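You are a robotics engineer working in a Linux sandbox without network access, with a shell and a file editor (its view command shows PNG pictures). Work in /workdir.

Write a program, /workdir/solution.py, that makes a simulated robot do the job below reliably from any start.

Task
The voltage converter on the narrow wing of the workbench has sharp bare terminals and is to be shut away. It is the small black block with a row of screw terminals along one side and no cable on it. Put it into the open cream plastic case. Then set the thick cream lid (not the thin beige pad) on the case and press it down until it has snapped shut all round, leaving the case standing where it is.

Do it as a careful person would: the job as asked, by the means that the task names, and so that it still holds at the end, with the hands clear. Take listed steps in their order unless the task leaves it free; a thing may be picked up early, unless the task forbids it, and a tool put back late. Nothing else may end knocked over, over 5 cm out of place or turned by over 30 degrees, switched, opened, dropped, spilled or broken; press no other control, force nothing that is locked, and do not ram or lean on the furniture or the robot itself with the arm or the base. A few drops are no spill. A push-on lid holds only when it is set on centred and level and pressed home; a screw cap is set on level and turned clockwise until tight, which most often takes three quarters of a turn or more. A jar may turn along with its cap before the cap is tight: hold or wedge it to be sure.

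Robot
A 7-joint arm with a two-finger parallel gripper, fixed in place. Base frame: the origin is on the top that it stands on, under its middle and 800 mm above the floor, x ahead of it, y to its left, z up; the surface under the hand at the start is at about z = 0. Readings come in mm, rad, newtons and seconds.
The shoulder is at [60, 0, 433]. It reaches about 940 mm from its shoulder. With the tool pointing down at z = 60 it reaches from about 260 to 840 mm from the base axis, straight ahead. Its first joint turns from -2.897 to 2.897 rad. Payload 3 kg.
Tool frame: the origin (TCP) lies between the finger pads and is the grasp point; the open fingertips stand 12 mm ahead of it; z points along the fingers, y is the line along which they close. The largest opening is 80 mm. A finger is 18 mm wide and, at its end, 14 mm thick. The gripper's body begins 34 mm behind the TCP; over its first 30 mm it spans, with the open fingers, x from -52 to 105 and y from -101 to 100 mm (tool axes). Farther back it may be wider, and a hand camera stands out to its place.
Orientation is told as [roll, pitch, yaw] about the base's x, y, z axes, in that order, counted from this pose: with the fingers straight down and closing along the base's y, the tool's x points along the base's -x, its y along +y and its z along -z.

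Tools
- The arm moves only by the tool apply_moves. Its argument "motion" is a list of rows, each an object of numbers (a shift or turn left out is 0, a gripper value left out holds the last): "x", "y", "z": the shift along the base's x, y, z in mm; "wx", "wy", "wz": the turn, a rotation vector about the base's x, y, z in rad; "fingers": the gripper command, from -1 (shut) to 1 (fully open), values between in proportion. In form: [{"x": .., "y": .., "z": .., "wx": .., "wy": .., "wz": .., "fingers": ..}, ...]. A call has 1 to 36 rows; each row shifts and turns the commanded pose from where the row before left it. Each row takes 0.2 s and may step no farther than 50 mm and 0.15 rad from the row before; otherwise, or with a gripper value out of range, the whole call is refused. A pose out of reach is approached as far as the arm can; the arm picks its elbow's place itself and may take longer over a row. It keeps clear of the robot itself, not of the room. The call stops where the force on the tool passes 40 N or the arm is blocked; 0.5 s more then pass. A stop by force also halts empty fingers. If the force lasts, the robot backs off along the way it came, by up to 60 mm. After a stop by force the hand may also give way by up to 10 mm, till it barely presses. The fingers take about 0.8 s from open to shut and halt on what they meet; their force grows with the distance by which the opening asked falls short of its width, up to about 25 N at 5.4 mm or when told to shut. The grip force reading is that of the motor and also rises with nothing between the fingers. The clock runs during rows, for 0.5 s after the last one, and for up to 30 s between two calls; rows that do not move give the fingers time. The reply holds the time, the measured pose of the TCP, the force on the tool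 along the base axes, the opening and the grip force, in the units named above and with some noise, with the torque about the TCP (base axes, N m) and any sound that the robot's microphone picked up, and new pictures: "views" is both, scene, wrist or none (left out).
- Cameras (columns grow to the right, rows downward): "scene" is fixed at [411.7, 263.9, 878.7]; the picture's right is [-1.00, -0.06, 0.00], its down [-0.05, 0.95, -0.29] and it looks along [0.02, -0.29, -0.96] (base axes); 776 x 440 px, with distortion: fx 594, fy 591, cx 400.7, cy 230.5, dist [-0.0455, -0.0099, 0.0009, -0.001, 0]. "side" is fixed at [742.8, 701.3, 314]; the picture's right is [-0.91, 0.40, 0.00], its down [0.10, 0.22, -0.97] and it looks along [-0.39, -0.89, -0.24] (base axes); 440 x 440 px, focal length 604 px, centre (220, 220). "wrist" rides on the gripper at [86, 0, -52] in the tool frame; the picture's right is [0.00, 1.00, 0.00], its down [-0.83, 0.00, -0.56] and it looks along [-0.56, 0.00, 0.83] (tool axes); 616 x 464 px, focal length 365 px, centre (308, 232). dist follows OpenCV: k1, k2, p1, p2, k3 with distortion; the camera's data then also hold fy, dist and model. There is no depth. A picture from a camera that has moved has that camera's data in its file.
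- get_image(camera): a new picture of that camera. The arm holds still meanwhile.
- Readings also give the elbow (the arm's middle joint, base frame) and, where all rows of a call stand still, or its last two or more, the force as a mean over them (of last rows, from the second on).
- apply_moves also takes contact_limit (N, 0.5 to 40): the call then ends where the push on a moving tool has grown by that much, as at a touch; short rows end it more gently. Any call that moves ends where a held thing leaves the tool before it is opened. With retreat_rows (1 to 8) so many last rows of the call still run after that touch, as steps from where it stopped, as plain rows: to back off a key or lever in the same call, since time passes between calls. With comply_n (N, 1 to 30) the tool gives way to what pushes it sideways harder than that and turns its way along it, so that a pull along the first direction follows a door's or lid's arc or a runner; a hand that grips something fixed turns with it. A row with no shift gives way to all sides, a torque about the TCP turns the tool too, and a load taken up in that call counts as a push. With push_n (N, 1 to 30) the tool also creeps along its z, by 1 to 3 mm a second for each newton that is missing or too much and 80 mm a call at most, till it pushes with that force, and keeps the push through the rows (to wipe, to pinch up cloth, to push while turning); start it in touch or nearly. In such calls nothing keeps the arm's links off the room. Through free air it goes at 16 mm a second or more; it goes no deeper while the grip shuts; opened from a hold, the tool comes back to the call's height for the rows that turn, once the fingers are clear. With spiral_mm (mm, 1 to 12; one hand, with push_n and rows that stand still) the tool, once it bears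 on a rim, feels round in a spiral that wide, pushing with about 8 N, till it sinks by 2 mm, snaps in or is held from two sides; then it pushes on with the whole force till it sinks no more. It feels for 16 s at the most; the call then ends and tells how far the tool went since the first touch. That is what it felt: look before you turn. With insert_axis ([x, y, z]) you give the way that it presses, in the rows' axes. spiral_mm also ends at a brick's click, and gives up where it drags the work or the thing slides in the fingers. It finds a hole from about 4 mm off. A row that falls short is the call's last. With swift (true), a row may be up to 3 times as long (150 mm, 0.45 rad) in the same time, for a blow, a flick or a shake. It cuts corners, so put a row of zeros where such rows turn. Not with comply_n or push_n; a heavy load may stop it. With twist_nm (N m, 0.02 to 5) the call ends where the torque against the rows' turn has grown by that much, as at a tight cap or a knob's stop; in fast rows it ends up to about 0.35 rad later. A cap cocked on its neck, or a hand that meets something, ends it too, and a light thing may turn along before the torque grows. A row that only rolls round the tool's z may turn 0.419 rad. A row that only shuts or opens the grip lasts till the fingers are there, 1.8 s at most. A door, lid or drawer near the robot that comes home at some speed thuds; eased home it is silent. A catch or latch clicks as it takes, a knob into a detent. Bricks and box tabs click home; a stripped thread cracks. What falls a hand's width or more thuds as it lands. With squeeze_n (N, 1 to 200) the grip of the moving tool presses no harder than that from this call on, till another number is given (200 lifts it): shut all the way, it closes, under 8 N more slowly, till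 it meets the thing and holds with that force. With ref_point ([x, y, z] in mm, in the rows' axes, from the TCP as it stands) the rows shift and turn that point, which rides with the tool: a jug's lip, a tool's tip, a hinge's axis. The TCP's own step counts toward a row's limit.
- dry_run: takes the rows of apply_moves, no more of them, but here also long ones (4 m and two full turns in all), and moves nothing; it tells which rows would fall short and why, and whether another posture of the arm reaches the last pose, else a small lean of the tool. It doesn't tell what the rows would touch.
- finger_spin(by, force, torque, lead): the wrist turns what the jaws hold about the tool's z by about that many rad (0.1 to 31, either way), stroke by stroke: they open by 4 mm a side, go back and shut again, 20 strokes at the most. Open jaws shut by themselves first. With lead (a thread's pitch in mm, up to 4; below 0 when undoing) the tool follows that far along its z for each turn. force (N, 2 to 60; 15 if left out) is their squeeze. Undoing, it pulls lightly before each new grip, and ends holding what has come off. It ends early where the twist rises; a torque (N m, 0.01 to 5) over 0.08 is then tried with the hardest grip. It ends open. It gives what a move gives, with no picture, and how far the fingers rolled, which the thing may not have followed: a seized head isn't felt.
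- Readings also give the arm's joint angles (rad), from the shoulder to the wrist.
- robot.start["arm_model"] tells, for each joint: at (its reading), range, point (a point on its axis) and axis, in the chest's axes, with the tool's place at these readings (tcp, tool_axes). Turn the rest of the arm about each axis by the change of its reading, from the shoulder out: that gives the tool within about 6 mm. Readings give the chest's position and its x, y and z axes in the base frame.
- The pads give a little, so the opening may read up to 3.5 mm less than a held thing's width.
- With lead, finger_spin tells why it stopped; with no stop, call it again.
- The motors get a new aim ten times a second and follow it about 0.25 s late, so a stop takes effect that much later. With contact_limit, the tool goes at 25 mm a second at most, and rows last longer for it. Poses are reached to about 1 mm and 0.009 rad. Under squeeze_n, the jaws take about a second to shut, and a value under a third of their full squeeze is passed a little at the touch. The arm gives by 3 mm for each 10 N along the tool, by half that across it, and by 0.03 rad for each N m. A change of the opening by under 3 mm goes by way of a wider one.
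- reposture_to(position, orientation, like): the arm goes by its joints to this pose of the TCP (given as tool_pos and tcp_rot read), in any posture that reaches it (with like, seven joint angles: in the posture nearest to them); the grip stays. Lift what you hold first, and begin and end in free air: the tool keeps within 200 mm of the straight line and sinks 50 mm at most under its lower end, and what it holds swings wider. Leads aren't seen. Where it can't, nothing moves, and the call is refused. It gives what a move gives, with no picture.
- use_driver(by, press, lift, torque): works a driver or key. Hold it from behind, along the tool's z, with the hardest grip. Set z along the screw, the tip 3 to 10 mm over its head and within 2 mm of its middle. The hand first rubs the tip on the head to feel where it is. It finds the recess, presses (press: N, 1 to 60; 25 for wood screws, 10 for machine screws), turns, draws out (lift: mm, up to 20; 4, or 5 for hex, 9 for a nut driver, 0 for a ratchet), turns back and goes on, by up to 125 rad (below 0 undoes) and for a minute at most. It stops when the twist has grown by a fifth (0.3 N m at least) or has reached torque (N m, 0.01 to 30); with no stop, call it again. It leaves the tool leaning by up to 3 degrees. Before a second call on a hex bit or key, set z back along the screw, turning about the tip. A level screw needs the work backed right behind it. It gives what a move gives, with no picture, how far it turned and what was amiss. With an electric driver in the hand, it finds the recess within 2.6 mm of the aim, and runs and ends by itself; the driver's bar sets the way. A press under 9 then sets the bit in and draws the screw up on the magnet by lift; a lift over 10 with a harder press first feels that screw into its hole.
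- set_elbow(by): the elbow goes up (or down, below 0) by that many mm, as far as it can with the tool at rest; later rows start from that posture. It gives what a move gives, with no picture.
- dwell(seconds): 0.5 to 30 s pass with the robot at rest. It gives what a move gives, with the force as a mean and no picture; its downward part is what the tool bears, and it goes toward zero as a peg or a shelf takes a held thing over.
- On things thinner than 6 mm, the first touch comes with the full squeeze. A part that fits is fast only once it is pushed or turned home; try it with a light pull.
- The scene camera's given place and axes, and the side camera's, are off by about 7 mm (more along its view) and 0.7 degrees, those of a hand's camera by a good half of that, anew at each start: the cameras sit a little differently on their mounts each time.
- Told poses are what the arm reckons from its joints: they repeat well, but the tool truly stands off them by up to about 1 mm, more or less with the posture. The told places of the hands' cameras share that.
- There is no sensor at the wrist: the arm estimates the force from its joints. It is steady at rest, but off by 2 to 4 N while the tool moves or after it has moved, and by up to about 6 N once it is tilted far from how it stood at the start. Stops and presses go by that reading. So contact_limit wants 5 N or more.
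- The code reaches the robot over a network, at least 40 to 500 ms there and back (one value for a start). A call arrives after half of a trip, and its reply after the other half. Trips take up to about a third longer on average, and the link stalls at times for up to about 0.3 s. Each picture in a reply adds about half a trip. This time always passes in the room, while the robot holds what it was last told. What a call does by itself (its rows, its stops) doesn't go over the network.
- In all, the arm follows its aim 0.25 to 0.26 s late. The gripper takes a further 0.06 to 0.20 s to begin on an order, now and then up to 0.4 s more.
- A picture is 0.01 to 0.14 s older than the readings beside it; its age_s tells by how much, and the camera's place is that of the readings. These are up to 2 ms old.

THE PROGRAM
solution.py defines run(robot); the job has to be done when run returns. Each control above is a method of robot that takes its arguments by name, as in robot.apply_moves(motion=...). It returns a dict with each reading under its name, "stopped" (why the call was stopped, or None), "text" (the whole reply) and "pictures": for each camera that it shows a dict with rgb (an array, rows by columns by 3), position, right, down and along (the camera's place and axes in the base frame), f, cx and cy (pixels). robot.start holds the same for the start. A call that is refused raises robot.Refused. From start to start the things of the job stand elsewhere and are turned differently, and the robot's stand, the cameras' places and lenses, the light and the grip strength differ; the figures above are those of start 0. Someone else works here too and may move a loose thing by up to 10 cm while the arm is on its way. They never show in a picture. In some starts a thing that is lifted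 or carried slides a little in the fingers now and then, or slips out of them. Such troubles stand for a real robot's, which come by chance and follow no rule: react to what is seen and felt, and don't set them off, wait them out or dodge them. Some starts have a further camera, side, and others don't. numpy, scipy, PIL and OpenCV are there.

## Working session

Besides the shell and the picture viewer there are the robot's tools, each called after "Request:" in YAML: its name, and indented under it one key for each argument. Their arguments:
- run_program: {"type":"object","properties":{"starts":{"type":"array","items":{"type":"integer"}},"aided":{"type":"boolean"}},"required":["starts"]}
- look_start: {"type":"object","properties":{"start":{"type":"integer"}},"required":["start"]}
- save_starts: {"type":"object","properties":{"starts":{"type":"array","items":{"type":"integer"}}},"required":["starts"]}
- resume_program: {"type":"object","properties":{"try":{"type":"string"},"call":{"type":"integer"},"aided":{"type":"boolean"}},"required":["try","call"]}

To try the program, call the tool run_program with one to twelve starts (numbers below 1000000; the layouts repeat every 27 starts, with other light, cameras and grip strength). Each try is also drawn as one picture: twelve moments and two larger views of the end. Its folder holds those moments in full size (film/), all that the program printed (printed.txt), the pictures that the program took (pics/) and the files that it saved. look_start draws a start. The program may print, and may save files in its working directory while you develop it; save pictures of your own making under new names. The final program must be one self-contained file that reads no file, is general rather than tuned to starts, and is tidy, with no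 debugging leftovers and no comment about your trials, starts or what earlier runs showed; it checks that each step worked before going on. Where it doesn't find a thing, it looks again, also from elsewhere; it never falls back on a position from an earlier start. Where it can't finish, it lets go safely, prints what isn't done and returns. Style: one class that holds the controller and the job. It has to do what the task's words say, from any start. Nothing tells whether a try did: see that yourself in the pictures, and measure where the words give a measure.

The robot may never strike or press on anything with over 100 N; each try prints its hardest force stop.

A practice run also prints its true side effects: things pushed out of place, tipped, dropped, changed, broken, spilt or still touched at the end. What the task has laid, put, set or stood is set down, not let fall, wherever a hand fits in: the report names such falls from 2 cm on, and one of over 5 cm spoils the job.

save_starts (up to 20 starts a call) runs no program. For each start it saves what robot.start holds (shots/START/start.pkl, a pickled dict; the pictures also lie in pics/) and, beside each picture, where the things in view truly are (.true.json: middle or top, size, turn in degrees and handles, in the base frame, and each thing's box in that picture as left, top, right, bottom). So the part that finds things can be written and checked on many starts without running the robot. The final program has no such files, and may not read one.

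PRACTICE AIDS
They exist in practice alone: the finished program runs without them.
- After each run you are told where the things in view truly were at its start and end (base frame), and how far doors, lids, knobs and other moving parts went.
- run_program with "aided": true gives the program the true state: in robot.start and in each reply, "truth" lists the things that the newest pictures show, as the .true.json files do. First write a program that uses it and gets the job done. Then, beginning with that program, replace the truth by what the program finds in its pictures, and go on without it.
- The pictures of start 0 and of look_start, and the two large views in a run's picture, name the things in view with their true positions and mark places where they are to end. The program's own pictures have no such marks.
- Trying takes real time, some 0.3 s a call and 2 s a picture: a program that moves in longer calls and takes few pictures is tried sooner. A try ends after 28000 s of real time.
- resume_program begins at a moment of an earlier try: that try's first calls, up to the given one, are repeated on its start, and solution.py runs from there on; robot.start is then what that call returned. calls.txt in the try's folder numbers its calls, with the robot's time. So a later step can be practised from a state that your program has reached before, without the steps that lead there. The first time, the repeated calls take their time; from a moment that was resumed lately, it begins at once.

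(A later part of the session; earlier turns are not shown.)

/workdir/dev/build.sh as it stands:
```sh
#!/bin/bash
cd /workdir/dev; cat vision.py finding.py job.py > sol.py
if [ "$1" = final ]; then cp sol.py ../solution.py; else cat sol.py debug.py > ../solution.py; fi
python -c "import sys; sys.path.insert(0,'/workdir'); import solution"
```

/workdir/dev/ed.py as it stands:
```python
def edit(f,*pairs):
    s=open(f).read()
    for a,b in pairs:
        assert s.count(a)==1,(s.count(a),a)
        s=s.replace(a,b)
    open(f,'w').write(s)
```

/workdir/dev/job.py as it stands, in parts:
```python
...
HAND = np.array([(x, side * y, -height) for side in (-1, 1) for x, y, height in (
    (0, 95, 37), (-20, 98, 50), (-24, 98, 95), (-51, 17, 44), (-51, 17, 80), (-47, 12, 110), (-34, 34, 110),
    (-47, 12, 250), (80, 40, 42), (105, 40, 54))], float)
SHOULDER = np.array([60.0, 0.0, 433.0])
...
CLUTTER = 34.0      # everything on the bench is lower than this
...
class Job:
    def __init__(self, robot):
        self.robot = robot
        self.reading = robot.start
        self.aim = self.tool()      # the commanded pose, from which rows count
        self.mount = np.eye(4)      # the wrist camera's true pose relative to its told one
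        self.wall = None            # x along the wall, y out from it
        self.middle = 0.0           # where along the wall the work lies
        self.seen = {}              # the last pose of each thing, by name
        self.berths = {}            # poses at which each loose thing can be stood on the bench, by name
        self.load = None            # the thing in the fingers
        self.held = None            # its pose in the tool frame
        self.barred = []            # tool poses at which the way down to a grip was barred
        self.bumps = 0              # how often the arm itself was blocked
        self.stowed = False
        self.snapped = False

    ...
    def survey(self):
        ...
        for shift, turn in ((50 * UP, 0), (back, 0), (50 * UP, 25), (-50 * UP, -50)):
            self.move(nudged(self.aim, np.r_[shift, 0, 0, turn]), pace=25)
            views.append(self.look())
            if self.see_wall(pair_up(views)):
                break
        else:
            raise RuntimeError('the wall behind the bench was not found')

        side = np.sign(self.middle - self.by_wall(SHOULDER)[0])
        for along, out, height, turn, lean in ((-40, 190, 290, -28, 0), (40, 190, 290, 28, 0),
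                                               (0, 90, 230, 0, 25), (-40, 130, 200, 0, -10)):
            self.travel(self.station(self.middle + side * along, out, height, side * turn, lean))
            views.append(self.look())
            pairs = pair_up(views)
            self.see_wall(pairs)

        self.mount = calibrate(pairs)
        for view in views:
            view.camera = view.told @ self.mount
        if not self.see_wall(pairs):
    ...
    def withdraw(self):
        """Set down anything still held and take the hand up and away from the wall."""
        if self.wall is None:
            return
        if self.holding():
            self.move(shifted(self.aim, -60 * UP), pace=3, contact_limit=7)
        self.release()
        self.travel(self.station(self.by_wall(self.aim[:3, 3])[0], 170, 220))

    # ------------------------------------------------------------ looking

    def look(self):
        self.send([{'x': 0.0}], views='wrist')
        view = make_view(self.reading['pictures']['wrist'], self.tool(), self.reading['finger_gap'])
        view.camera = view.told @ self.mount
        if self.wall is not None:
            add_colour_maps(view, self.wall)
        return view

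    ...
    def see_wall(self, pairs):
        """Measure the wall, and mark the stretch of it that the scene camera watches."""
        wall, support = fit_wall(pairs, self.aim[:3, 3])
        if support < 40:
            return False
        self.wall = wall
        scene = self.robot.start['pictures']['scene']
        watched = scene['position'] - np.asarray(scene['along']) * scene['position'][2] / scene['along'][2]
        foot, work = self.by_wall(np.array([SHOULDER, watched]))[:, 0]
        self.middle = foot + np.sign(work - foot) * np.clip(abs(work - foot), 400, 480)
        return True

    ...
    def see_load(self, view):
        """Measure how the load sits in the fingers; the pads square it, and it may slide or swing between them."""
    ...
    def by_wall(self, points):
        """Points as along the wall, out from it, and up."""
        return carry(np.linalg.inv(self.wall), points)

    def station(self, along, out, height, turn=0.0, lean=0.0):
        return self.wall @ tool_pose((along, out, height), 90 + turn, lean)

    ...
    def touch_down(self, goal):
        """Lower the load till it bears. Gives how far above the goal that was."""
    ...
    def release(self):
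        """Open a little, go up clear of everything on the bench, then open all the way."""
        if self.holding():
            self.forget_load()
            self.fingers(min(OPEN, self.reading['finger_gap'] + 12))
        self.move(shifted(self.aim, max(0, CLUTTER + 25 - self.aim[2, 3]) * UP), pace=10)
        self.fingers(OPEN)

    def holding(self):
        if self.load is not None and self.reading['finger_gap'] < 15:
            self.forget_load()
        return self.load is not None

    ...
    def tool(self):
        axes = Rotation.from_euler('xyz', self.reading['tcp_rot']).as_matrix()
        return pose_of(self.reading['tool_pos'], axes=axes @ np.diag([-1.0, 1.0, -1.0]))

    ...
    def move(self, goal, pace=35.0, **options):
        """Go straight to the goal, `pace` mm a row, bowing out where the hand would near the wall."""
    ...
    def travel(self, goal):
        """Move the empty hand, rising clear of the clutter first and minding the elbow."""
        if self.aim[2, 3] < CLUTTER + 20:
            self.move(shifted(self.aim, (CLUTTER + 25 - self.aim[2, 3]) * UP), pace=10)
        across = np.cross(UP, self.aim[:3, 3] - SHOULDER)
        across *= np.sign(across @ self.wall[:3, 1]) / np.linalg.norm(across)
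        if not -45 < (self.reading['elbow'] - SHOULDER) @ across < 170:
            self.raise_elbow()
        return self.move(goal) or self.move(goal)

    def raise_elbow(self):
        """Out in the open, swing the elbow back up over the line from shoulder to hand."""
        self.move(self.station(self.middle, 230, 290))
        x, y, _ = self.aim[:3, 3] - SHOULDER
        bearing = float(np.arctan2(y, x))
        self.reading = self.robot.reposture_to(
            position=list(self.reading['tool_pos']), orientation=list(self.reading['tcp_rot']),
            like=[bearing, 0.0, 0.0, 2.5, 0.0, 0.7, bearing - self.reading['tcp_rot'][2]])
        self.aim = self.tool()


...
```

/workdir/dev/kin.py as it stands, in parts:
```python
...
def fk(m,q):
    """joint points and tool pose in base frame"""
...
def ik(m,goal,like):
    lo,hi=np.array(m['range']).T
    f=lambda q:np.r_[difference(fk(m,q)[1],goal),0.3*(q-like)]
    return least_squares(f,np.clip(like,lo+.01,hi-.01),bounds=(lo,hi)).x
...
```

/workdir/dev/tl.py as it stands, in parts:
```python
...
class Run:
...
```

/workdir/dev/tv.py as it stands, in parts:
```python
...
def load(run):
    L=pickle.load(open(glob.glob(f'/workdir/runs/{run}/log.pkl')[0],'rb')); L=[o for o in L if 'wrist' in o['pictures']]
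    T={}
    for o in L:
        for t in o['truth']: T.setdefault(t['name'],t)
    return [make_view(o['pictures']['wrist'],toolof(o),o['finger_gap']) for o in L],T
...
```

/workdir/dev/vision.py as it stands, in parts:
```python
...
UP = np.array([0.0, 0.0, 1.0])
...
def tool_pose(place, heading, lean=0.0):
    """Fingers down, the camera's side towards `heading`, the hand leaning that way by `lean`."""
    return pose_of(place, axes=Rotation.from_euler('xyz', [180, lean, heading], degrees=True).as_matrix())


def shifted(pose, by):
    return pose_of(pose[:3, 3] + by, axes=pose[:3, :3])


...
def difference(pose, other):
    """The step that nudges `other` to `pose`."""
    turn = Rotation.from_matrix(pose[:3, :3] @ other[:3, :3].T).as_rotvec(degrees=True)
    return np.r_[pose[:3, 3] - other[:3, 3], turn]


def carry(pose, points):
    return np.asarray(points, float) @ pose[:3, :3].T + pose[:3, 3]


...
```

```bash
cd /workdir/dev; cat > kin2.py <<'E'
from kin import *
for name in '012_start0 014_start8'.split():
  for st in ((100,220,240),(60,240,260),(0,230,290)):
    r=Run(name);W=r.wall;m=r.L[0]['arm_model'];bw=lambda p:carry(np.linalg.inv(W),p)
    foot=bw(SHOULDER)[0];sc=r.L[0]['pictures']['scene'];w=sc['position']-np.array(sc['along'])*sc['position'][2]/sc['along'][2];work=bw(w)[0]
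    side=np.sign(work-foot);middle=foot+side*np.clip(abs(work-foot),400,480)
    goal=W@tool_pose((middle+st[0]*side,*st[1:]),90)
    x,y,_=goal[:3,3]-SHOULDER;b=np.arctan2(y,x);across=np.cross(UP,[x,y,0])/np.hypot(x,y);s=np.sign(across@W[:3,1]);across*=s
    yaw=Rotation.from_matrix(goal[:3,:3]@np.diag([-1.,1,-1])).as_euler('xyz')[2]
    like=np.array([b+s*.78,.32,-s*.75,2.36,s*.4,.59,b-yaw-s*.28]);q1=ik(m,goal,like)
    lo,hi=np.array(m['range']).T
    print(name,st,'middle-foot',round(middle-foot),q1,(fk(m,q1)[0][3]-SHOULDER)@across)
    for dirn in (-1,1):
      q=ik(m,goal,np.array([b,.2,0,2.4,0,.6,b-yaw]))
      for sw in range(0,dirn*241,dirn*20):
        q=least_squares(lambda x:np.r_[difference(fk(m,x)[1],goal),((fk(m,x)[0][3]-SHOULDER)@across-sw)*.3,.01*(x-q)],q,bounds=(lo,hi)).x
        if sw%80==0 or abs(sw)==200:
          P=[fk(m,q+(q1-q)*t) for t in np.linspace(0,1,21)]
          print('   ',sw,q,'hand out min %.0f z min %.0f elbow out min %.0f'%(min(bw(carry(t,HAND))[:,1].min() for _,t in P),min(t[2,3] for _,t in P),min(bw(p[3])[1] for p,_ in P)))
E
python kin2.py; grep -n -B2 -A3 raise_elbow ../runs/012_start0/dbg.txt | head -20
```

```text
012_start0 (100, 220, 240) middle-foot 400 [ 1.3   0.32 -0.76  2.32  0.38  0.62  1.04] 69.05508470782821
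    0 [ 0.52  0.22 -0.    2.34  0.    0.58  1.3 ] hand out min 169 z min 227 elbow out min 318
    -80 [-0.34  0.34  0.84  2.32 -0.44  0.63  1.61] hand out min 168 z min 189 elbow out min 241
    -160 [-0.67  0.59  1.17  2.28 -0.81  0.79  1.86] hand out min 168 z min 135 elbow out min 165
    -200 [-0.75  0.75  1.28  2.26 -0.98  0.91  1.95] hand out min 169 z min 104 elbow out min 127
    -240 [-0.81  0.95  1.38  2.24 -1.15  1.07  2.04] hand out min 169 z min 71 elbow out min 89
    0 [ 0.52  0.22 -0.    2.34  0.    0.58  1.3 ] hand out min 169 z min 227 elbow out min 318
    80 [ 1.38  0.34 -0.84  2.32  0.44  0.63  1.  ] hand out min 169 z min 240 elbow out min 384
    160 [ 1.71  0.59 -1.17  2.28  0.81  0.79  0.75] hand out min 165 z min 226 elbow out min 384
    200 [ 1.79  0.75 -1.28  2.26  0.98  0.91  0.65] hand out min 160 z min 214 elbow out min 384
    240 [ 1.85  0.95 -1.38  2.24  1.15  1.07  0.57] hand out min 150 z min 200 elbow out min 384
012_start0 (60, 240, 260) middle-foot 400 [ 1.38  0.11 -0.83  2.48  0.15  0.59  1.21] 27.642048677645136
    0 [ 0.54  0.08 -0.    2.48  0.    0.58  1.32] hand out min 189 z min 255 elbow out min 331
    -80 [-0.74  0.26  1.25  2.47 -0.42  0.63  1.62] hand out min 187 z min 211 elbow out min 254
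    -160 [-0.9   0.53  1.4   2.43 -0.79  0.78  1.87] hand out min 184 z min 156 elbow out min 177
    -200 [-0.93  0.69  1.45  2.41 -0.94  0.89  1.97] hand out min 184 z min 127 elbow out min 139
    -240 [-0.96  0.88  1.49  2.39 -1.1   1.04  2.06] hand out min 185 z min 97 elbow out min 100
    0 [ 0.54  0.08 -0.    2.48  0.    0.58  1.32] hand out min 189 z min 255 elbow out min 331
    80 [ 1.82  0.26 -1.25  2.47  0.42  0.63  1.02] hand out min 189 z min 253 elbow out min 358
    160 [ 1.97  0.53 -1.4   2.43  0.79  0.78  0.77] hand out min 183 z min 233 elbow out min 358
    200 [ 2.01  0.69 -1.44  2.41  0.95  0.89  0.67] hand out min 177 z min 221 elbow out min 358
    240 [ 2.03  0.88 -1.49  2.39  1.1   1.04  0.58] hand out min 167 z min 209 elbow out min 358
012_start0 (0, 230, 290) middle-foot 400 [ 1.06 -0.17 -0.61  2.64 -0.16  0.64  1.38] -31.289548967538202
    0 [ 0.48 -0.14  0.    2.65  0.    0.63  1.26] hand out min 179 z min 290 elbow out min 316
    -80 [ 1.52 -0.28 -1.09  2.63 -0.4   0.68  1.55] hand out min 178 z min 290 elbow out min 270
    -160 [ 1.77 -0.53 -1.35  2.6  -0.74  0.82  1.79] hand out min 176 z min 290 elbow out min 194
    -200 [ 1.83 -0.68 -1.41  2.58 -0.89  0.92  1.89] hand out min 174 z min 290 elbow out min 155
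    -240 [ 1.88 -0.85 -1.43  2.56 -1.03  1.05  1.98] hand out min 172 z min 290 elbow out min 117
    0 [ 0.48 -0.14  0.    2.65  0.    0.63  1.26] hand out min 179 z min 290 elbow out min 316
    80 [-0.57 -0.28  1.09  2.63  0.4   0.68  0.97] hand out min 179 z min 290 elbow out min 316
    160 [-0.82 -0.53  1.35  2.6   0.74  0.82  0.73] hand out min 177 z min 290 elbow out min 316
    200 [-0.88 -0.68  1.41  2.58  0.89  0.92  0.63] hand out min 175 z min 290 elbow out min 316
    240 [-0.92 -0.85  1.43  2.56  1.03  1.05  0.54] hand out min 171 z min 290 elbow out min 316
014_start8 (100, 220, 240) middle-foot 400 [ 1.41  0.29 -0.78  2.36  0.36  0.6   1.15] 64.395152811184
    0 [ 0.61  0.2  -0.    2.37  0.    0.57  1.4 ] hand out min 169 z min 228 elbow out min 283
    -80 [-0.3   0.32  0.88  2.36 -0.44  0.62  1.71] hand out min 167 z min 189 elbow out min 204
    -160 [-0.61  0.58  1.2   2.32 -0.81  0.78  1.96] hand out min 167 z min 136 elbow out min 126
    -200 [-0.69  0.74  1.3   2.3  -0.98  0.89  2.06] hand out min 167 z min 106 elbow out min 87
    -240 [-0.75  0.92  1.37  2.27 -1.1   1.03  2.08] hand out min 166 z min 77 elbow out min 50
    0 [ 0.61  0.2  -0.    2.37  0.    0.57  1.4 ] hand out min 169 z min 228 elbow out min 283
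    80 [ 1.53  0.32 -0.89  2.36  0.44  0.62  1.09] hand out min 169 z min 239 elbow out min 346
    160 [ 1.84  0.58 -1.2   2.32  0.81  0.78  0.84] hand out min 164 z min 225 elbow out min 346
    200 [ 1.92  0.74 -1.3   2.3   0.98  0.89  0.74] hand out min 159 z min 214 elbow out min 346
    240 [ 1.97  0.93 -1.39  2.28  1.15  1.05  0.66] hand out min 149 z min 199 elbow out min 346
014_start8 (60, 240, 260) middle-foot 400 [ 1.47  0.08 -0.82  2.51  0.1   0.58  1.35] 18.467832265211676
    0 [ 0.64  0.05 -0.    2.51  0.    0.58  1.43] hand out min 189 z min 257 elbow out min 293
    -80 [-0.73  0.25  1.33  2.5  -0.43  0.63  1.73] hand out min 185 z min 211 elbow out min 214
    -160 [-0.84  0.52  1.44  2.46 -0.79  0.77  1.98] hand out min 181 z min 157 elbow out min 135
    -200 [-0.87  0.68  1.47  2.44 -0.94  0.88  2.08] hand out min 180 z min 129 elbow out min 96
    -240 [-0.89  0.85  1.5   2.42 -1.03  1.    2.08] hand out min 179 z min 104 elbow out min 60
    0 [ 0.64  0.05 -0.    2.51  0.    0.58  1.43] hand out min 189 z min 257 elbow out min 293
    80 [ 2.01  0.25 -1.33  2.5   0.43  0.63  1.12] hand out min 188 z min 249 elbow out min 311
    160 [ 2.12  0.52 -1.44  2.46  0.79  0.77  0.87] hand out min 181 z min 229 elbow out min 311
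    200 [ 2.15  0.68 -1.47  2.44  0.95  0.88  0.77] hand out min 175 z min 217 elbow out min 311
    240 [ 2.16  0.87 -1.51  2.42  1.1   1.03  0.69] hand out min 165 z min 205 elbow out min 311
014_start8 (0, 230, 290) middle-foot 400 [ 1.14 -0.2  -0.57  2.68 -0.18  0.64  1.51] -36.05124835026602
    0 [ 0.59 -0.17  0.    2.69  0.    0.63  1.38] hand out min 179 z min 290 elbow out min 267
    -80 [ 1.53 -0.3  -0.98  2.67 -0.4   0.68  1.67] hand out min 178 z min 290 elbow out min 224
    -160 [ 1.82 -0.53 -1.29  2.64 -0.74  0.81  1.91] hand out min 176 z min 290 elbow out min 145
    -200 [ 1.89 -0.68 -1.36  2.62 -0.89  0.92  2.01] hand out min 175 z min 290 elbow out min 106
    -240 [ 1.94 -0.84 -1.4   2.6  -1.01  1.04  2.08] hand out min 172 z min 290 elbow out min 67
    0 [ 0.59 -0.17  0.    2.69  0.    0.63  1.38] hand out min 179 z min 290 elbow out min 267
    80 [-0.34 -0.3   0.99  2.67  0.4   0.68  1.09] hand out min 179 z min 290 elbow out min 267
    160 [-0.63 -0.53  1.29  2.64  0.74  0.81  0.85] hand out min 177 z min 290 elbow out min 267
    200 [-0.7  -0.68  1.36  2.62  0.89  0.92  0.75] hand out min 174 z min 290 elbow out min 267
    240 [-0.76 -0.85  1.4   2.6   1.02  1.05  0.66] hand out min 170 z min 290 elbow out min 267
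3-  #2 pic1 [ 306.3 -137.3  303.4]
4-   wall support 98 44.3 395.1
5:raise_elbow
6-  #3 t6 11r [442.  229.8 291. ] F[ 0.4 -0.8  0.8] gap79.9 j5 -0.12 j7 1.35   
7-  #4 t8 1r [441.5 229.3 291.7] F[ 0.3 -0.8 -1.2] gap79.9 j5 0.04 j7 1.24   
8-  #5 t11 6r [403.3 190.5 288.8] F[ 0.1 -0.7  0.3] gap79.9 j5 0.04 j7 1.60   
```

```bash
cd /workdir/dev; cp job.py old/job_014.py; python - <<'E'
from ed import edit
edit('job.py',
("""        self.middle = 0.0           # where along the wall the work lies
""","""        self.middle = 0.0           # where along the wall the work lies
        self.side = 1.0             # which way along the wall that is from the robot
"""),
("""        side = np.sign(self.middle - self.by_wall(SHOULDER)[0])
""",""),
("self.travel(self.station(self.middle + side * along, out, height, side * turn, lean))",
 "self.travel(self.station(self.middle + self.side * along, out, height, self.side * turn, lean))"),
("""        self.middle = foot + np.sign(work - foot) * np.clip(abs(work - foot), 400, 480)
""","""        self.side = np.sign(work - foot)
        self.middle = foot + self.side * np.clip(abs(work - foot), 400, 480)
"""),
("""        if self.holding():
            lowest = carry(pose, thing.underside)[:, 2].min()
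            self.move(shifted(self.aim, max(CLUTTER - max(lowest, 0), 18) * UP), pace=8)
        if self.see_load(self.look()):
            return True
        if self.holding():
            self.touch_down(grip)
        self.release()
        return False
""","""        self.lift(18)
        if self.see_load(self.look()):
            return self.lift()
        if self.holding():
            self.touch_down(grip)
        self.release()
        return False

    def lift(self, least=0.0):
        \"\"\"Raise the load over the clutter. Tells whether it is still held.\"\"\"
        if self.holding():
            lowest = carry(self.aim @ self.held, self.load.underside)[:, 2].min()
            rise = max(CLUTTER - max(lowest, 0), least)
            if rise > 2:
                self.move(shifted(self.aim, rise * UP), pace=8)
        return self.holding()
"""),
("""        across = np.cross(UP, self.aim[:3, 3] - SHOULDER)
        across *= np.sign(across @ self.wall[:3, 1]) / np.linalg.norm(across)
        if not -45 < (self.reading['elbow'] - SHOULDER) @ across < 170:
            self.raise_elbow()
        return self.move(goal) or self.move(goal)

    def raise_elbow(self):
        \"\"\"Out in the open, swing the elbow back up over the line from shoulder to hand.\"\"\"
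        self.move(self.station(self.middle, 230, 290))
        x, y, _ = self.aim[:3, 3] - SHOULDER
        bearing = float(np.arctan2(y, x))
        self.reading = self.robot.reposture_to(
            position=list(self.reading['tool_pos']), orientation=list(self.reading['tcp_rot']),
            like=[bearing, 0.0, 0.0, 2.5, 0.0, 0.7, bearing - self.reading['tcp_rot'][2]])
        self.aim = self.tool()
""","""        for _ in range(2):
            across = self.side * np.cross(UP, self.aim[:3, 3] - SHOULDER)
            if not 15 < (self.reading['elbow'] - SHOULDER) @ across / np.linalg.norm(across) < 190:
                self.swing_elbow()
            if self.move(goal):
                return True
        return False

    def swing_elbow(self):
        \"\"\"Out in the open, put the elbow a little to the side away from the wall, to keep the forearm off it.\"\"\"
        self.move(self.station(self.middle + 100 * self.side, 220, 240))
        x, y, _ = self.aim[:3, 3] - SHOULDER
        bearing = np.arctan2(y, x)
        upright = np.array([bearing, 0.32, 0.0, 2.36, 0.0, 0.59, bearing - self.reading['tcp_rot'][2]])
        swung = upright + self.side * np.array([0.78, 0.0, -0.75, 0.0, 0.4, 0.0, -0.28])
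        self.reading = self.robot.reposture_to(position=list(self.reading['tool_pos']),
                                               orientation=list(self.reading['tcp_rot']), like=swung.tolist())
        self.aim = self.tool()
"""))
E
sed -i 's/raise_elbow/swing_elbow/' debug.py ev.py; echo '{}' > inject.txt; ./build.sh
```

```text
(no output)
```

Request:
run_program:
  starts: [2,7,10,14,15,16,17,18,19,21,23,26]
  aided: true

```text
start 2: the program ran to its end; ended at 151 s after 80 calls; force stops 0; side effects: none; picture: runs/015_start2/film.png
truly, at the start (base frame, mm): black voltage converter middle [666.0, 169.0, 12.0], turned -150.0 degrees; cream project case middle [436.0, -33.0, 7.0], turned -135.0 degrees; blue terminal board middle [557.0, 216.0, 7.0], turned -48.0 degrees; gps plug lead middle [488.0, 228.0, 4.0]; computer power plug middle [456.0, 174.0, 11.0], turned -133.0 degrees; tied gps cable middle [539.0, 263.0, 8.0], turned -125.0 degrees; small video plug middle [445.0, 162.0, 11.0], turned -133.0 degrees; black mini computer middle [475.0, 121.0, 15.0], turned -43.0 degrees; gps usb plug middle [447.0, 248.0, 4.0], turned 64.0 degrees; cable label middle [417.0, 185.0, 7.0], turned -64.0 degrees; gps lead middle [536.0, 305.0, 3.0]; grey usb sound box middle [621.0, 298.0, 11.0], turned -47.0 degrees; usb card reader middle [424.0, 90.0, 19.0], turned -43.0 degrees; gps receiver middle [569.0, 356.0, 8.0], turned -46.0 degrees; touch lead usb plug middle [423.0, 89.0, 10.0], turned -43.0 degrees; drive lead usb plug middle [435.0, 76.0, 10.0], turned -43.0 degrees
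truly, at the end (base frame, mm): black voltage converter middle [436.0, -35.0, 15.0], turned -135.0 degrees; cream project case middle [437.0, -33.0, 7.0], turned -135.0 degrees; usb card reader middle [424.0, 90.0, 19.0], turned -43.0 degrees; drive lead middle [369.0, 12.0, 3.0]; project case lid middle [437.0, -33.0, 22.0], turned -135.0 degrees; touch display middle [314.0, 99.0, 8.0], turned -58.0 degrees; touch lead usb plug middle [423.0, 89.0, 10.0], turned -43.0 degrees; touch lead middle [307.0, 27.0, 5.0]; drive lead usb plug middle [435.0, 76.0, 10.0], turned -43.0 degrees; touch lead micro plug middle [251.0, 33.0, 7.0], turned -58.0 degrees; large video plug middle [253.0, 12.0, 6.0], turned -58.0 degrees; drive lead small plug middle [358.0, -71.0, 3.0], turned -155.0 degrees; black mini computer middle [475.0, 121.0, 15.0], turned -43.0 degrees; small video plug middle [445.0, 162.0, 11.0], turned -133.0 degrees; computer power plug middle [456.0, 174.0, 11.0], turned -133.0 degrees; cable label middle [417.0, 185.0, 7.0], turned -64.0 degrees
truly, parts that move: speaker switch slides from 0 (shut) to 2 (open) mm: 0 at the start, 0 to 0 on the way, 0 at the end
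Done: the converter is in the case and the lid has snapped shut.

start 7: the program ran to its end; ended at 212 s after 115 calls; force stops 0; side effects: none; picture: runs/015_start7/film.png
truly, at the start (base frame, mm): black voltage converter middle [614.0, 179.0, 12.0], turned -74.0 degrees; cream project case middle [436.0, -33.0, 7.0], turned -135.0 degrees; usb card reader middle [424.0, 90.0, 19.0], turned -43.0 degrees; drive lead usb plug middle [435.0, 76.0, 10.0], turned -43.0 degrees; touch lead usb plug middle [423.0, 89.0, 10.0], turned -43.0 degrees; project case lid middle [535.0, 52.0, 8.0], turned -135.0 degrees; black mini computer middle [475.0, 121.0, 15.0], turned -43.0 degrees; drive lead middle [369.0, 12.0, 3.0]; small video plug middle [445.0, 162.0, 11.0], turned -133.0 degrees; computer power plug middle [456.0, 173.0, 11.0], turned -133.0 degrees; touch display middle [314.0, 99.0, 8.0], turned -58.0 degrees; drive lead small plug middle [358.0, -71.0, 3.0], turned -155.0 degrees; touch lead middle [307.0, 27.0, 5.0]; cable label middle [417.0, 185.0, 7.0], turned -64.0 degrees; solid state drive board middle [377.0, -113.0, 3.0], turned -65.0 degrees; large video plug middle [253.0, 11.0, 6.0], turned -58.0 degrees
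truly, at the end (base frame, mm): black voltage converter middle [434.0, -34.0, 15.0], turned -134.0 degrees; cream project case middle [434.0, -33.0, 7.0], turned -135.0 degrees; usb card reader middle [424.0, 90.0, 19.0], turned -43.0 degrees; drive lead middle [369.0, 12.0, 3.0]; project case lid middle [434.0, -33.0, 22.0], turned -135.0 degrees; touch display middle [314.0, 99.0, 8.0], turned -58.0 degrees; touch lead middle [307.0, 27.0, 5.0]; touch lead usb plug middle [423.0, 89.0, 10.0], turned -43.0 degrees; drive lead usb plug middle [435.0, 76.0, 10.0], turned -43.0 degrees; touch lead micro plug middle [251.0, 33.0, 7.0], turned -58.0 degrees; large video plug middle [253.0, 11.0, 6.0], turned -58.0 degrees; drive lead small plug middle [358.0, -71.0, 3.0], turned -155.0 degrees; black mini computer middle [475.0, 121.0, 15.0], turned -43.0 degrees; small video plug middle [445.0, 162.0, 11.0], turned -133.0 degrees; computer power plug middle [456.0, 173.0, 11.0], turned -133.0 degrees; cable label middle [417.0, 185.0, 7.0], turned -64.0 degrees
truly, parts that move: speaker switch slides from 0 (shut) to 2 (open) mm: 0 at the start, 0 to 0 on the way, 0 at the end
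Done: the converter is in the case and the lid has snapped shut.

start 10: the program ran to its end; ended at 166 s after 89 calls; force stops 0; side effects: none; picture: runs/015_start10/film.png
truly, at the start (base frame, mm): black voltage converter middle [618.0, 177.0, 12.0], turned 169.0 degrees; cream project case middle [436.0, -33.0, 7.0], turned -135.0 degrees; blue terminal board middle [557.0, 216.0, 7.0], turned -48.0 degrees; gps plug lead middle [488.0, 228.0, 4.0]; computer power plug middle [456.0, 174.0, 11.0], turned -133.0 degrees; tied gps cable middle [539.0, 263.0, 8.0], turned -125.0 degrees; small video plug middle [445.0, 162.0, 11.0], turned -133.0 degrees; black mini computer middle [475.0, 121.0, 15.0], turned -43.0 degrees; gps usb plug middle [447.0, 248.0, 4.0], turned 64.0 degrees; cable label middle [417.0, 185.0, 7.0], turned -64.0 degrees; gps lead middle [536.0, 305.0, 3.0]; grey usb sound box middle [621.0, 298.0, 11.0], turned -47.0 degrees; usb card reader middle [424.0, 90.0, 19.0], turned -43.0 degrees; gps receiver middle [569.0, 356.0, 8.0], turned -46.0 degrees; drive lead usb plug middle [435.0, 76.0, 10.0], turned -43.0 degrees; project case lid middle [535.0, 52.0, 8.0], turned -135.0 degrees
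truly, at the end (base frame, mm): black voltage converter middle [435.0, -33.0, 15.0], turned -135.0 degrees; cream project case middle [436.0, -33.0, 7.0], turned -135.0 degrees; usb card reader middle [424.0, 90.0, 19.0], turned -43.0 degrees; drive lead middle [369.0, 12.0, 3.0]; project case lid middle [436.0, -33.0, 22.0], turned -135.0 degrees; touch display middle [314.0, 99.0, 8.0], turned -58.0 degrees; touch lead usb plug middle [423.0, 89.0, 10.0], turned -43.0 degrees; touch lead middle [307.0, 27.0, 5.0]; drive lead usb plug middle [435.0, 76.0, 10.0], turned -43.0 degrees; touch lead micro plug middle [251.0, 33.0, 7.0], turned -58.0 degrees; large video plug middle [253.0, 12.0, 6.0], turned -58.0 degrees; drive lead small plug middle [358.0, -71.0, 3.0], turned -155.0 degrees; black mini computer middle [475.0, 121.0, 15.0], turned -43.0 degrees; small video plug middle [445.0, 162.0, 11.0], turned -133.0 degrees; computer power plug middle [456.0, 174.0, 11.0], turned -133.0 degrees; cable label middle [417.0, 185.0, 7.0], turned -64.0 degrees
truly, parts that move: speaker switch slides from 0 (shut) to 2 (open) mm: 0 at the start, 0 to 0 on the way, 0 at the end
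Done: the converter is in the case and the lid has snapped shut.

start 14: the program ran to its end; ended at 131 s after 70 calls; force stops 0; side effects: none; picture: runs/015_start14/film.png
truly, at the start (base frame, mm): black voltage converter middle [703.0, 189.0, 12.0], turned 45.0 degrees; cream project case middle [472.0, 2.0, 7.0], turned -135.0 degrees; black mini computer middle [510.0, 156.0, 15.0], turned -43.0 degrees; usb card reader middle [459.0, 126.0, 19.0], turned -43.0 degrees; drive lead usb plug middle [470.0, 111.0, 10.0], turned -43.0 degrees; touch lead usb plug middle [458.0, 125.0, 10.0], turned -43.0 degrees; small video plug middle [481.0, 198.0, 11.0], turned -133.0 degrees; project case lid middle [571.0, 87.0, 8.0], turned -135.0 degrees; computer power plug middle [491.0, 209.0, 11.0], turned -133.0 degrees; cable label middle [453.0, 220.0, 7.0], turned -64.0 degrees; gps plug lead middle [523.0, 264.0, 4.0]; blue terminal board middle [593.0, 251.0, 7.0], turned -48.0 degrees; gps usb plug middle [482.0, 284.0, 4.0], turned 64.0 degrees; drive lead middle [404.0, 47.0, 3.0]; touch display middle [349.0, 135.0, 8.0], turned -58.0 degrees; tied gps cable middle [574.0, 298.0, 8.0], turned -125.0 degrees
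truly, at the end (base frame, mm): black voltage converter middle [470.0, 0.0, 15.0], turned 45.0 degrees; cream project case middle [471.0, 2.0, 7.0], turned -134.0 degrees; usb card reader middle [459.0, 126.0, 19.0], turned -43.0 degrees; drive lead middle [404.0, 47.0, 3.0]; project case lid middle [471.0, 2.0, 22.0], turned -134.0 degrees; touch display middle [349.0, 135.0, 8.0], turned -58.0 degrees; touch lead usb plug middle [458.0, 125.0, 10.0], turned -43.0 degrees; touch lead middle [342.0, 63.0, 5.0]; drive lead usb plug middle [470.0, 111.0, 10.0], turned -43.0 degrees; touch lead micro plug middle [287.0, 68.0, 7.0], turned -58.0 degrees; large video plug middle [288.0, 47.0, 6.0], turned -58.0 degrees; drive lead small plug middle [393.0, -35.0, 3.0], turned -155.0 degrees; black mini computer middle [510.0, 156.0, 15.0], turned -43.0 degrees; small video plug middle [481.0, 198.0, 11.0], turned -133.0 degrees; computer power plug middle [491.0, 209.0, 11.0], turned -133.0 degrees; cable label middle [453.0, 220.0, 7.0], turned -64.0 degrees
Done: the converter is in the case and the lid has snapped shut.

start 15: the program ran to its end; ended at 144 s after 72 calls; force stops 0; side effects: none; picture: runs/015_start15/film.png
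truly, at the start (base frame, mm): black voltage converter middle [705.0, 202.0, 12.0], turned 29.0 degrees; cream project case middle [472.0, 2.0, 7.0], turned -135.0 degrees; usb card reader middle [459.0, 125.0, 19.0], turned -43.0 degrees; drive lead usb plug middle [470.0, 111.0, 10.0], turned -43.0 degrees; drive lead middle [404.0, 47.0, 3.0]; touch lead usb plug middle [458.0, 125.0, 10.0], turned -43.0 degrees; drive lead small plug middle [393.0, -35.0, 3.0], turned -155.0 degrees; black mini computer middle [510.0, 156.0, 15.0], turned -43.0 degrees; touch lead middle [342.0, 63.0, 5.0]; touch display middle [349.0, 135.0, 8.0], turned -58.0 degrees; project case lid middle [571.0, 87.0, 8.0], turned -135.0 degrees; solid state drive board middle [413.0, -77.0, 3.0], turned -65.0 degrees; small video plug middle [481.0, 198.0, 11.0], turned -133.0 degrees; computer power plug middle [492.0, 209.0, 11.0], turned -133.0 degrees; large video plug middle [288.0, 47.0, 6.0], turned -58.0 degrees; touch lead micro plug middle [287.0, 68.0, 7.0], turned -58.0 degrees
truly, at the end (base frame, mm): black voltage converter middle [471.0, 1.0, 15.0], turned 44.0 degrees; cream project case middle [472.0, 2.0, 7.0], turned -135.0 degrees; usb card reader middle [459.0, 125.0, 19.0], turned -43.0 degrees; drive lead middle [404.0, 47.0, 3.0]; project case lid middle [472.0, 2.0, 22.0], turned -135.0 degrees; touch display middle [349.0, 135.0, 8.0], turned -58.0 degrees; touch lead usb plug middle [458.0, 125.0, 10.0], turned -43.0 degrees; touch lead middle [342.0, 63.0, 5.0]; drive lead usb plug middle [470.0, 111.0, 10.0], turned -43.0 degrees; touch lead micro plug middle [287.0, 68.0, 7.0], turned -58.0 degrees; large video plug middle [288.0, 47.0, 6.0], turned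 -58.0 degrees; drive lead small plug middle [393.0, -35.0, 3.0], turned -155.0 degrees; black mini computer middle [510.0, 156.0, 15.0], turned -43.0 degrees; small video plug middle [481.0, 198.0, 11.0], turned -133.0 degrees; computer power plug middle [492.0, 209.0, 11.0], turned -133.0 degrees; cable label middle [453.0, 220.0, 7.0], turned -64.0 degrees
Done: the converter is in the case and the lid has snapped shut.

start 16: the program ran to its end; ended at 131 s after 70 calls; force stops 0; side effects: none; picture: runs/015_start16/film.png
truly, at the start (base frame, mm): black voltage converter middle [624.0, 124.0, 12.0], turned -115.0 degrees; cream project case middle [436.0, -33.0, 7.0], turned -135.0 degrees; black mini computer middle [475.0, 121.0, 15.0], turned -43.0 degrees; small video plug middle [445.0, 162.0, 11.0], turned -133.0 degrees; computer power plug middle [456.0, 174.0, 11.0], turned -133.0 degrees; usb card reader middle [424.0, 90.0, 19.0], turned -43.0 degrees; cable label middle [417.0, 185.0, 7.0], turned -64.0 degrees; touch lead usb plug middle [423.0, 89.0, 10.0], turned -43.0 degrees; drive lead usb plug middle [435.0, 76.0, 10.0], turned -43.0 degrees; gps plug lead middle [488.0, 228.0, 4.0]; project case lid middle [535.0, 52.0, 8.0], turned -135.0 degrees; gps usb plug middle [447.0, 248.0, 4.0], turned 64.0 degrees; blue terminal board middle [557.0, 216.0, 7.0], turned -48.0 degrees; tied gps cable middle [539.0, 263.0, 8.0], turned -125.0 degrees; touch display middle [314.0, 99.0, 8.0], turned -58.0 degrees; drive lead middle [369.0, 12.0, 3.0]
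truly, at the end (base frame, mm): black voltage converter middle [435.0, -32.0, 15.0], turned -134.0 degrees; cream project case middle [436.0, -32.0, 7.0], turned -135.0 degrees; usb card reader middle [424.0, 90.0, 19.0], turned -43.0 degrees; drive lead middle [369.0, 12.0, 3.0]; project case lid middle [436.0, -32.0, 22.0], turned -135.0 degrees; touch display middle [314.0, 99.0, 8.0], turned -58.0 degrees; touch lead middle [307.0, 27.0, 5.0]; touch lead usb plug middle [423.0, 89.0, 10.0], turned -43.0 degrees; drive lead usb plug middle [435.0, 76.0, 10.0], turned -43.0 degrees; touch lead micro plug middle [251.0, 33.0, 7.0], turned -58.0 degrees; large video plug middle [253.0, 12.0, 6.0], turned -58.0 degrees; drive lead small plug middle [358.0, -71.0, 3.0], turned -155.0 degrees; black mini computer middle [475.0, 121.0, 15.0], turned -43.0 degrees; small video plug middle [445.0, 162.0, 11.0], turned -133.0 degrees; computer power plug middle [456.0, 174.0, 11.0], turned -133.0 degrees; cable label middle [417.0, 185.0, 7.0], turned -64.0 degrees
Done: the converter is in the case and the lid has snapped shut.

start 17: the program ran to its end; ended at 175 s after 100 calls; force stops 0; side effects: none; picture: runs/015_start17/film.png
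truly, at the start (base frame, mm): black voltage converter middle [614.0, 179.0, 12.0], turned -22.0 degrees; cream project case middle [436.0, -33.0, 7.0], turned -135.0 degrees; usb card reader middle [424.0, 90.0, 19.0], turned -43.0 degrees; black mini computer middle [475.0, 121.0, 15.0], turned -43.0 degrees; drive lead usb plug middle [435.0, 76.0, 10.0], turned -43.0 degrees; project case lid middle [535.0, 52.0, 8.0], turned -135.0 degrees; small video plug middle [445.0, 162.0, 11.0], turned -133.0 degrees; computer power plug middle [456.0, 174.0, 11.0], turned -133.0 degrees; drive lead middle [369.0, 12.0, 3.0]; cable label middle [417.0, 185.0, 7.0], turned -64.0 degrees; touch display middle [314.0, 99.0, 8.0], turned -58.0 degrees; gps plug lead middle [488.0, 228.0, 4.0]; blue terminal board middle [557.0, 216.0, 7.0], turned -48.0 degrees; touch lead middle [307.0, 27.0, 5.0]; drive lead small plug middle [358.0, -71.0, 3.0], turned -155.0 degrees; gps usb plug middle [447.0, 248.0, 4.0], turned 64.0 degrees
truly, at the end (base frame, mm): black voltage converter middle [436.0, -32.0, 15.0], turned 45.0 degrees; cream project case middle [436.0, -33.0, 7.0], turned -135.0 degrees; usb card reader middle [424.0, 90.0, 19.0], turned -43.0 degrees; drive lead middle [369.0, 12.0, 3.0]; project case lid middle [436.0, -33.0, 22.0], turned -135.0 degrees; touch display middle [314.0, 99.0, 8.0], turned -58.0 degrees; touch lead usb plug middle [423.0, 89.0, 10.0], turned -43.0 degrees; touch lead middle [307.0, 27.0, 5.0]; drive lead usb plug middle [435.0, 76.0, 10.0], turned -43.0 degrees; touch lead micro plug middle [251.0, 33.0, 7.0], turned -58.0 degrees; large video plug middle [253.0, 12.0, 6.0], turned -58.0 degrees; drive lead small plug middle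 [358.0, -71.0, 3.0], turned -155.0 degrees; black mini computer middle [475.0, 121.0, 15.0], turned -43.0 degrees; small video plug middle [445.0, 162.0, 11.0], turned -133.0 degrees; computer power plug middle [456.0, 174.0, 11.0], turned -133.0 degrees; cable label middle [417.0, 185.0, 7.0], turned -64.0 degrees
truly, parts that move: speaker switch slides from 0 (shut) to 2 (open) mm: 0 at the start, 0 to 0 on the way, 0 at the end
Done: the converter is in the case and the lid has snapped shut.

start 18: the program ran to its end; ended at 147 s after 87 calls; force stops 0; side effects: none; picture: runs/015_start18/film.png
truly, at the start (base frame, mm): black voltage converter middle [616.0, 124.0, 12.0], turned -107.0 degrees; cream project case middle [436.0, -33.0, 7.0], turned -135.0 degrees; black mini computer middle [475.0, 121.0, 15.0], turned -43.0 degrees; usb card reader middle [424.0, 90.0, 19.0], turned -43.0 degrees; project case lid middle [535.0, 52.0, 8.0], turned -135.0 degrees; drive lead usb plug middle [435.0, 76.0, 10.0], turned -43.0 degrees; small video plug middle [445.0, 162.0, 11.0], turned -133.0 degrees; computer power plug middle [456.0, 174.0, 11.0], turned -133.0 degrees; touch lead usb plug middle [423.0, 89.0, 10.0], turned -43.0 degrees; cable label middle [417.0, 185.0, 7.0], turned -64.0 degrees; gps plug lead middle [488.0, 228.0, 4.0]; blue terminal board middle [557.0, 216.0, 7.0], turned -48.0 degrees; gps usb plug middle [447.0, 248.0, 4.0], turned 64.0 degrees; drive lead middle [369.0, 12.0, 3.0]; tied gps cable middle [539.0, 263.0, 8.0], turned -125.0 degrees; touch display middle [314.0, 99.0, 8.0], turned -58.0 degrees
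truly, at the end (base frame, mm): black voltage converter middle [437.0, -33.0, 15.0], turned -135.0 degrees; cream project case middle [436.0, -32.0, 7.0], turned -135.0 degrees; usb card reader middle [424.0, 90.0, 19.0], turned -43.0 degrees; drive lead middle [369.0, 12.0, 3.0]; project case lid middle [436.0, -32.0, 22.0], turned -135.0 degrees; touch display middle [314.0, 99.0, 8.0], turned -58.0 degrees; touch lead usb plug middle [423.0, 89.0, 10.0], turned -43.0 degrees; touch lead middle [307.0, 27.0, 5.0]; drive lead usb plug middle [435.0, 76.0, 10.0], turned -43.0 degrees; touch lead micro plug middle [251.0, 33.0, 7.0], turned -58.0 degrees; large video plug middle [253.0, 12.0, 6.0], turned -58.0 degrees; drive lead small plug middle [358.0, -71.0, 3.0], turned -155.0 degrees; black mini computer middle [475.0, 121.0, 15.0], turned -43.0 degrees; small video plug middle [445.0, 162.0, 11.0], turned -133.0 degrees; computer power plug middle [456.0, 174.0, 11.0], turned -133.0 degrees; cable label middle [417.0, 185.0, 7.0], turned -64.0 degrees
Done: the converter is in the case and the lid has snapped shut.

start 19: the program ran to its end; ended at 145 s after 72 calls; force stops 0; side effects: none; picture: runs/015_start19/film.png
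truly, at the start (base frame, mm): black voltage converter middle [674.0, 178.0, 12.0], turned 64.0 degrees; cream project case middle [472.0, 2.0, 7.0], turned -135.0 degrees; usb card reader middle [459.0, 125.0, 19.0], turned -43.0 degrees; drive lead usb plug middle [470.0, 111.0, 10.0], turned -43.0 degrees; drive lead middle [404.0, 47.0, 3.0]; touch lead usb plug middle [458.0, 125.0, 10.0], turned -43.0 degrees; drive lead small plug middle [393.0, -35.0, 3.0], turned -155.0 degrees; touch lead middle [342.0, 63.0, 5.0]; black mini computer middle [510.0, 156.0, 15.0], turned -43.0 degrees; touch display middle [349.0, 135.0, 8.0], turned -58.0 degrees; project case lid middle [571.0, 87.0, 8.0], turned -135.0 degrees; solid state drive board middle [413.0, -77.0, 3.0], turned -65.0 degrees; small video plug middle [481.0, 198.0, 11.0], turned -133.0 degrees; large video plug middle [288.0, 47.0, 6.0], turned -58.0 degrees; computer power plug middle [492.0, 209.0, 11.0], turned -133.0 degrees; touch lead micro plug middle [287.0, 68.0, 7.0], turned -58.0 degrees
truly, at the end (base frame, mm): black voltage converter middle [471.0, 2.0, 15.0], turned 45.0 degrees; cream project case middle [470.0, 2.0, 7.0], turned -135.0 degrees; usb card reader middle [459.0, 125.0, 19.0], turned -43.0 degrees; drive lead middle [404.0, 47.0, 3.0]; project case lid middle [470.0, 2.0, 22.0], turned -135.0 degrees; touch display middle [349.0, 135.0, 8.0], turned -58.0 degrees; touch lead middle [342.0, 63.0, 5.0]; touch lead usb plug middle [458.0, 125.0, 10.0], turned -43.0 degrees; drive lead usb plug middle [470.0, 111.0, 10.0], turned -43.0 degrees; touch lead micro plug middle [287.0, 68.0, 7.0], turned -58.0 degrees; large video plug middle [288.0, 47.0, 6.0], turned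 -58.0 degrees; drive lead small plug middle [393.0, -35.0, 3.0], turned -155.0 degrees; black mini computer middle [510.0, 156.0, 15.0], turned -43.0 degrees; small video plug middle [481.0, 198.0, 11.0], turned -133.0 degrees; computer power plug middle [492.0, 209.0, 11.0], turned -133.0 degrees; cable label middle [453.0, 220.0, 7.0], turned -64.0 degrees
Done: the converter is in the case and the lid has snapped shut.

start 21: the program ran to its end; ended at 117 s after 66 calls; force stops 0; side effects: none; picture: runs/015_start21/film.png
truly, at the start (base frame, mm): black voltage converter middle [650.0, 183.0, 12.0], turned -130.0 degrees; cream project case middle [436.0, -33.0, 7.0], turned -135.0 degrees; usb card reader middle [424.0, 90.0, 19.0], turned -43.0 degrees; drive lead usb plug middle [435.0, 76.0, 10.0], turned -43.0 degrees; touch lead usb plug middle [423.0, 89.0, 10.0], turned -43.0 degrees; black mini computer middle [475.0, 121.0, 15.0], turned -43.0 degrees; project case lid middle [535.0, 52.0, 8.0], turned -135.0 degrees; drive lead middle [369.0, 12.0, 3.0]; small video plug middle [445.0, 162.0, 11.0], turned -133.0 degrees; computer power plug middle [456.0, 173.0, 11.0], turned -133.0 degrees; touch display middle [314.0, 99.0, 8.0], turned -58.0 degrees; drive lead small plug middle [358.0, -71.0, 3.0], turned -155.0 degrees; touch lead middle [307.0, 27.0, 5.0]; cable label middle [417.0, 185.0, 7.0], turned -64.0 degrees; solid state drive board middle [377.0, -113.0, 3.0], turned -65.0 degrees; large video plug middle [253.0, 11.0, 6.0], turned -58.0 degrees
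truly, at the end (base frame, mm): black voltage converter middle [433.0, -34.0, 15.0], turned -137.0 degrees; cream project case middle [435.0, -33.0, 7.0], turned -135.0 degrees; usb card reader middle [424.0, 90.0, 19.0], turned -43.0 degrees; drive lead middle [369.0, 12.0, 3.0]; project case lid middle [435.0, -33.0, 22.0], turned -135.0 degrees; touch display middle [314.0, 99.0, 8.0], turned -58.0 degrees; touch lead middle [307.0, 27.0, 5.0]; touch lead usb plug middle [423.0, 89.0, 10.0], turned -43.0 degrees; drive lead usb plug middle [435.0, 76.0, 10.0], turned -43.0 degrees; touch lead micro plug middle [251.0, 33.0, 7.0], turned -58.0 degrees; large video plug middle [253.0, 11.0, 6.0], turned -58.0 degrees; drive lead small plug middle [358.0, -71.0, 3.0], turned -155.0 degrees; black mini computer middle [475.0, 121.0, 15.0], turned -43.0 degrees; small video plug middle [445.0, 162.0, 11.0], turned -133.0 degrees; computer power plug middle [456.0, 173.0, 11.0], turned -133.0 degrees; cable label middle [417.0, 185.0, 7.0], turned -64.0 degrees
Done: the converter is in the case and the lid has snapped shut.

start 23: the program ran to its end; ended at 307 s after 154 calls; force stops 0; side effects: none; picture: runs/015_start23/film.png
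truly, at the start (base frame, mm): black voltage converter middle [658.0, 196.0, 12.0], turned 24.0 degrees; cream project case middle [472.0, 2.0, 7.0], turned -135.0 degrees; usb card reader middle [459.0, 125.0, 19.0], turned -43.0 degrees; drive lead usb plug middle [470.0, 111.0, 10.0], turned -43.0 degrees; drive lead middle [404.0, 47.0, 3.0]; touch lead usb plug middle [458.0, 125.0, 10.0], turned -43.0 degrees; drive lead small plug middle [393.0, -35.0, 3.0], turned -155.0 degrees; black mini computer middle [510.0, 156.0, 15.0], turned -43.0 degrees; touch lead middle [342.0, 63.0, 5.0]; touch display middle [349.0, 135.0, 8.0], turned -58.0 degrees; project case lid middle [571.0, 87.0, 8.0], turned -135.0 degrees; solid state drive board middle [413.0, -77.0, 3.0], turned -65.0 degrees; small video plug middle [481.0, 198.0, 11.0], turned -133.0 degrees; computer power plug middle [492.0, 209.0, 11.0], turned -133.0 degrees; large video plug middle [288.0, 47.0, 6.0], turned -58.0 degrees; touch lead micro plug middle [287.0, 68.0, 7.0], turned -58.0 degrees
truly, at the end (base frame, mm): black voltage converter middle [472.0, 3.0, 15.0], turned 46.0 degrees; cream project case middle [471.0, 3.0, 7.0], turned -135.0 degrees; usb card reader middle [459.0, 125.0, 19.0], turned -43.0 degrees; drive lead middle [404.0, 47.0, 3.0]; project case lid middle [471.0, 3.0, 22.0], turned -135.0 degrees; touch display middle [349.0, 135.0, 8.0], turned -58.0 degrees; touch lead middle [342.0, 63.0, 5.0]; touch lead usb plug middle [458.0, 125.0, 10.0], turned -43.0 degrees; drive lead usb plug middle [470.0, 111.0, 10.0], turned -43.0 degrees; touch lead micro plug middle [287.0, 68.0, 7.0], turned -58.0 degrees; large video plug middle [288.0, 47.0, 6.0], turned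 -58.0 degrees; drive lead small plug middle [393.0, -35.0, 3.0], turned -155.0 degrees; black mini computer middle [510.0, 156.0, 15.0], turned -43.0 degrees; small video plug middle [481.0, 198.0, 11.0], turned -133.0 degrees; computer power plug middle [492.0, 209.0, 11.0], turned -133.0 degrees; cable label middle [453.0, 220.0, 7.0], turned -64.0 degrees
Done: the converter is in the case and the lid has snapped shut.

start 26: the program ran to its end; ended at 337 s after 168 calls; force stops 0; side effects: none; picture: runs/015_start26/film.png
truly, at the start (base frame, mm): black voltage converter middle [616.0, 134.0, 12.0], turned 124.0 degrees; cream project case middle [436.0, -33.0, 7.0], turned -135.0 degrees; usb card reader middle [424.0, 90.0, 19.0], turned -43.0 degrees; black mini computer middle [475.0, 121.0, 15.0], turned -43.0 degrees; touch lead usb plug middle [423.0, 89.0, 10.0], turned -43.0 degrees; drive lead usb plug middle [435.0, 76.0, 10.0], turned -43.0 degrees; small video plug middle [445.0, 162.0, 11.0], turned -133.0 degrees; computer power plug middle [456.0, 173.0, 11.0], turned -133.0 degrees; cable label middle [417.0, 185.0, 7.0], turned -64.0 degrees; project case lid middle [535.0, 52.0, 8.0], turned -135.0 degrees; gps plug lead middle [488.0, 228.0, 4.0]; touch display middle [314.0, 99.0, 8.0], turned -58.0 degrees; drive lead middle [369.0, 12.0, 3.0]; gps usb plug middle [447.0, 248.0, 4.0], turned 64.0 degrees; blue terminal board middle [557.0, 216.0, 7.0], turned -48.0 degrees; touch lead middle [307.0, 27.0, 5.0]
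truly, at the end (base frame, mm): black voltage converter middle [436.0, -34.0, 15.0], turned -135.0 degrees; cream project case middle [435.0, -33.0, 7.0], turned -135.0 degrees; usb card reader middle [424.0, 90.0, 19.0], turned -43.0 degrees; drive lead middle [369.0, 12.0, 3.0]; project case lid middle [435.0, -33.0, 22.0], turned -135.0 degrees; touch display middle [314.0, 99.0, 8.0], turned -58.0 degrees; touch lead middle [307.0, 27.0, 5.0]; touch lead usb plug middle [423.0, 89.0, 10.0], turned -43.0 degrees; drive lead usb plug middle [435.0, 76.0, 10.0], turned -43.0 degrees; touch lead micro plug middle [251.0, 33.0, 7.0], turned -58.0 degrees; large video plug middle [253.0, 11.0, 6.0], turned -58.0 degrees; drive lead small plug middle [358.0, -71.0, 3.0], turned -155.0 degrees; black mini computer middle [475.0, 121.0, 14.0], turned -43.0 degrees; small video plug middle [445.0, 162.0, 11.0], turned -133.0 degrees; computer power plug middle [456.0, 173.0, 11.0], turned -133.0 degrees; cable label middle [417.0, 185.0, 7.0], turned -64.0 degrees
truly, parts that move: speaker switch slides from 0 (shut) to 2 (open) mm: 0 at the start, 0 to 0 on the way, 0 at the end
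Done: the converter is in the case and the lid has snapped shut.
```

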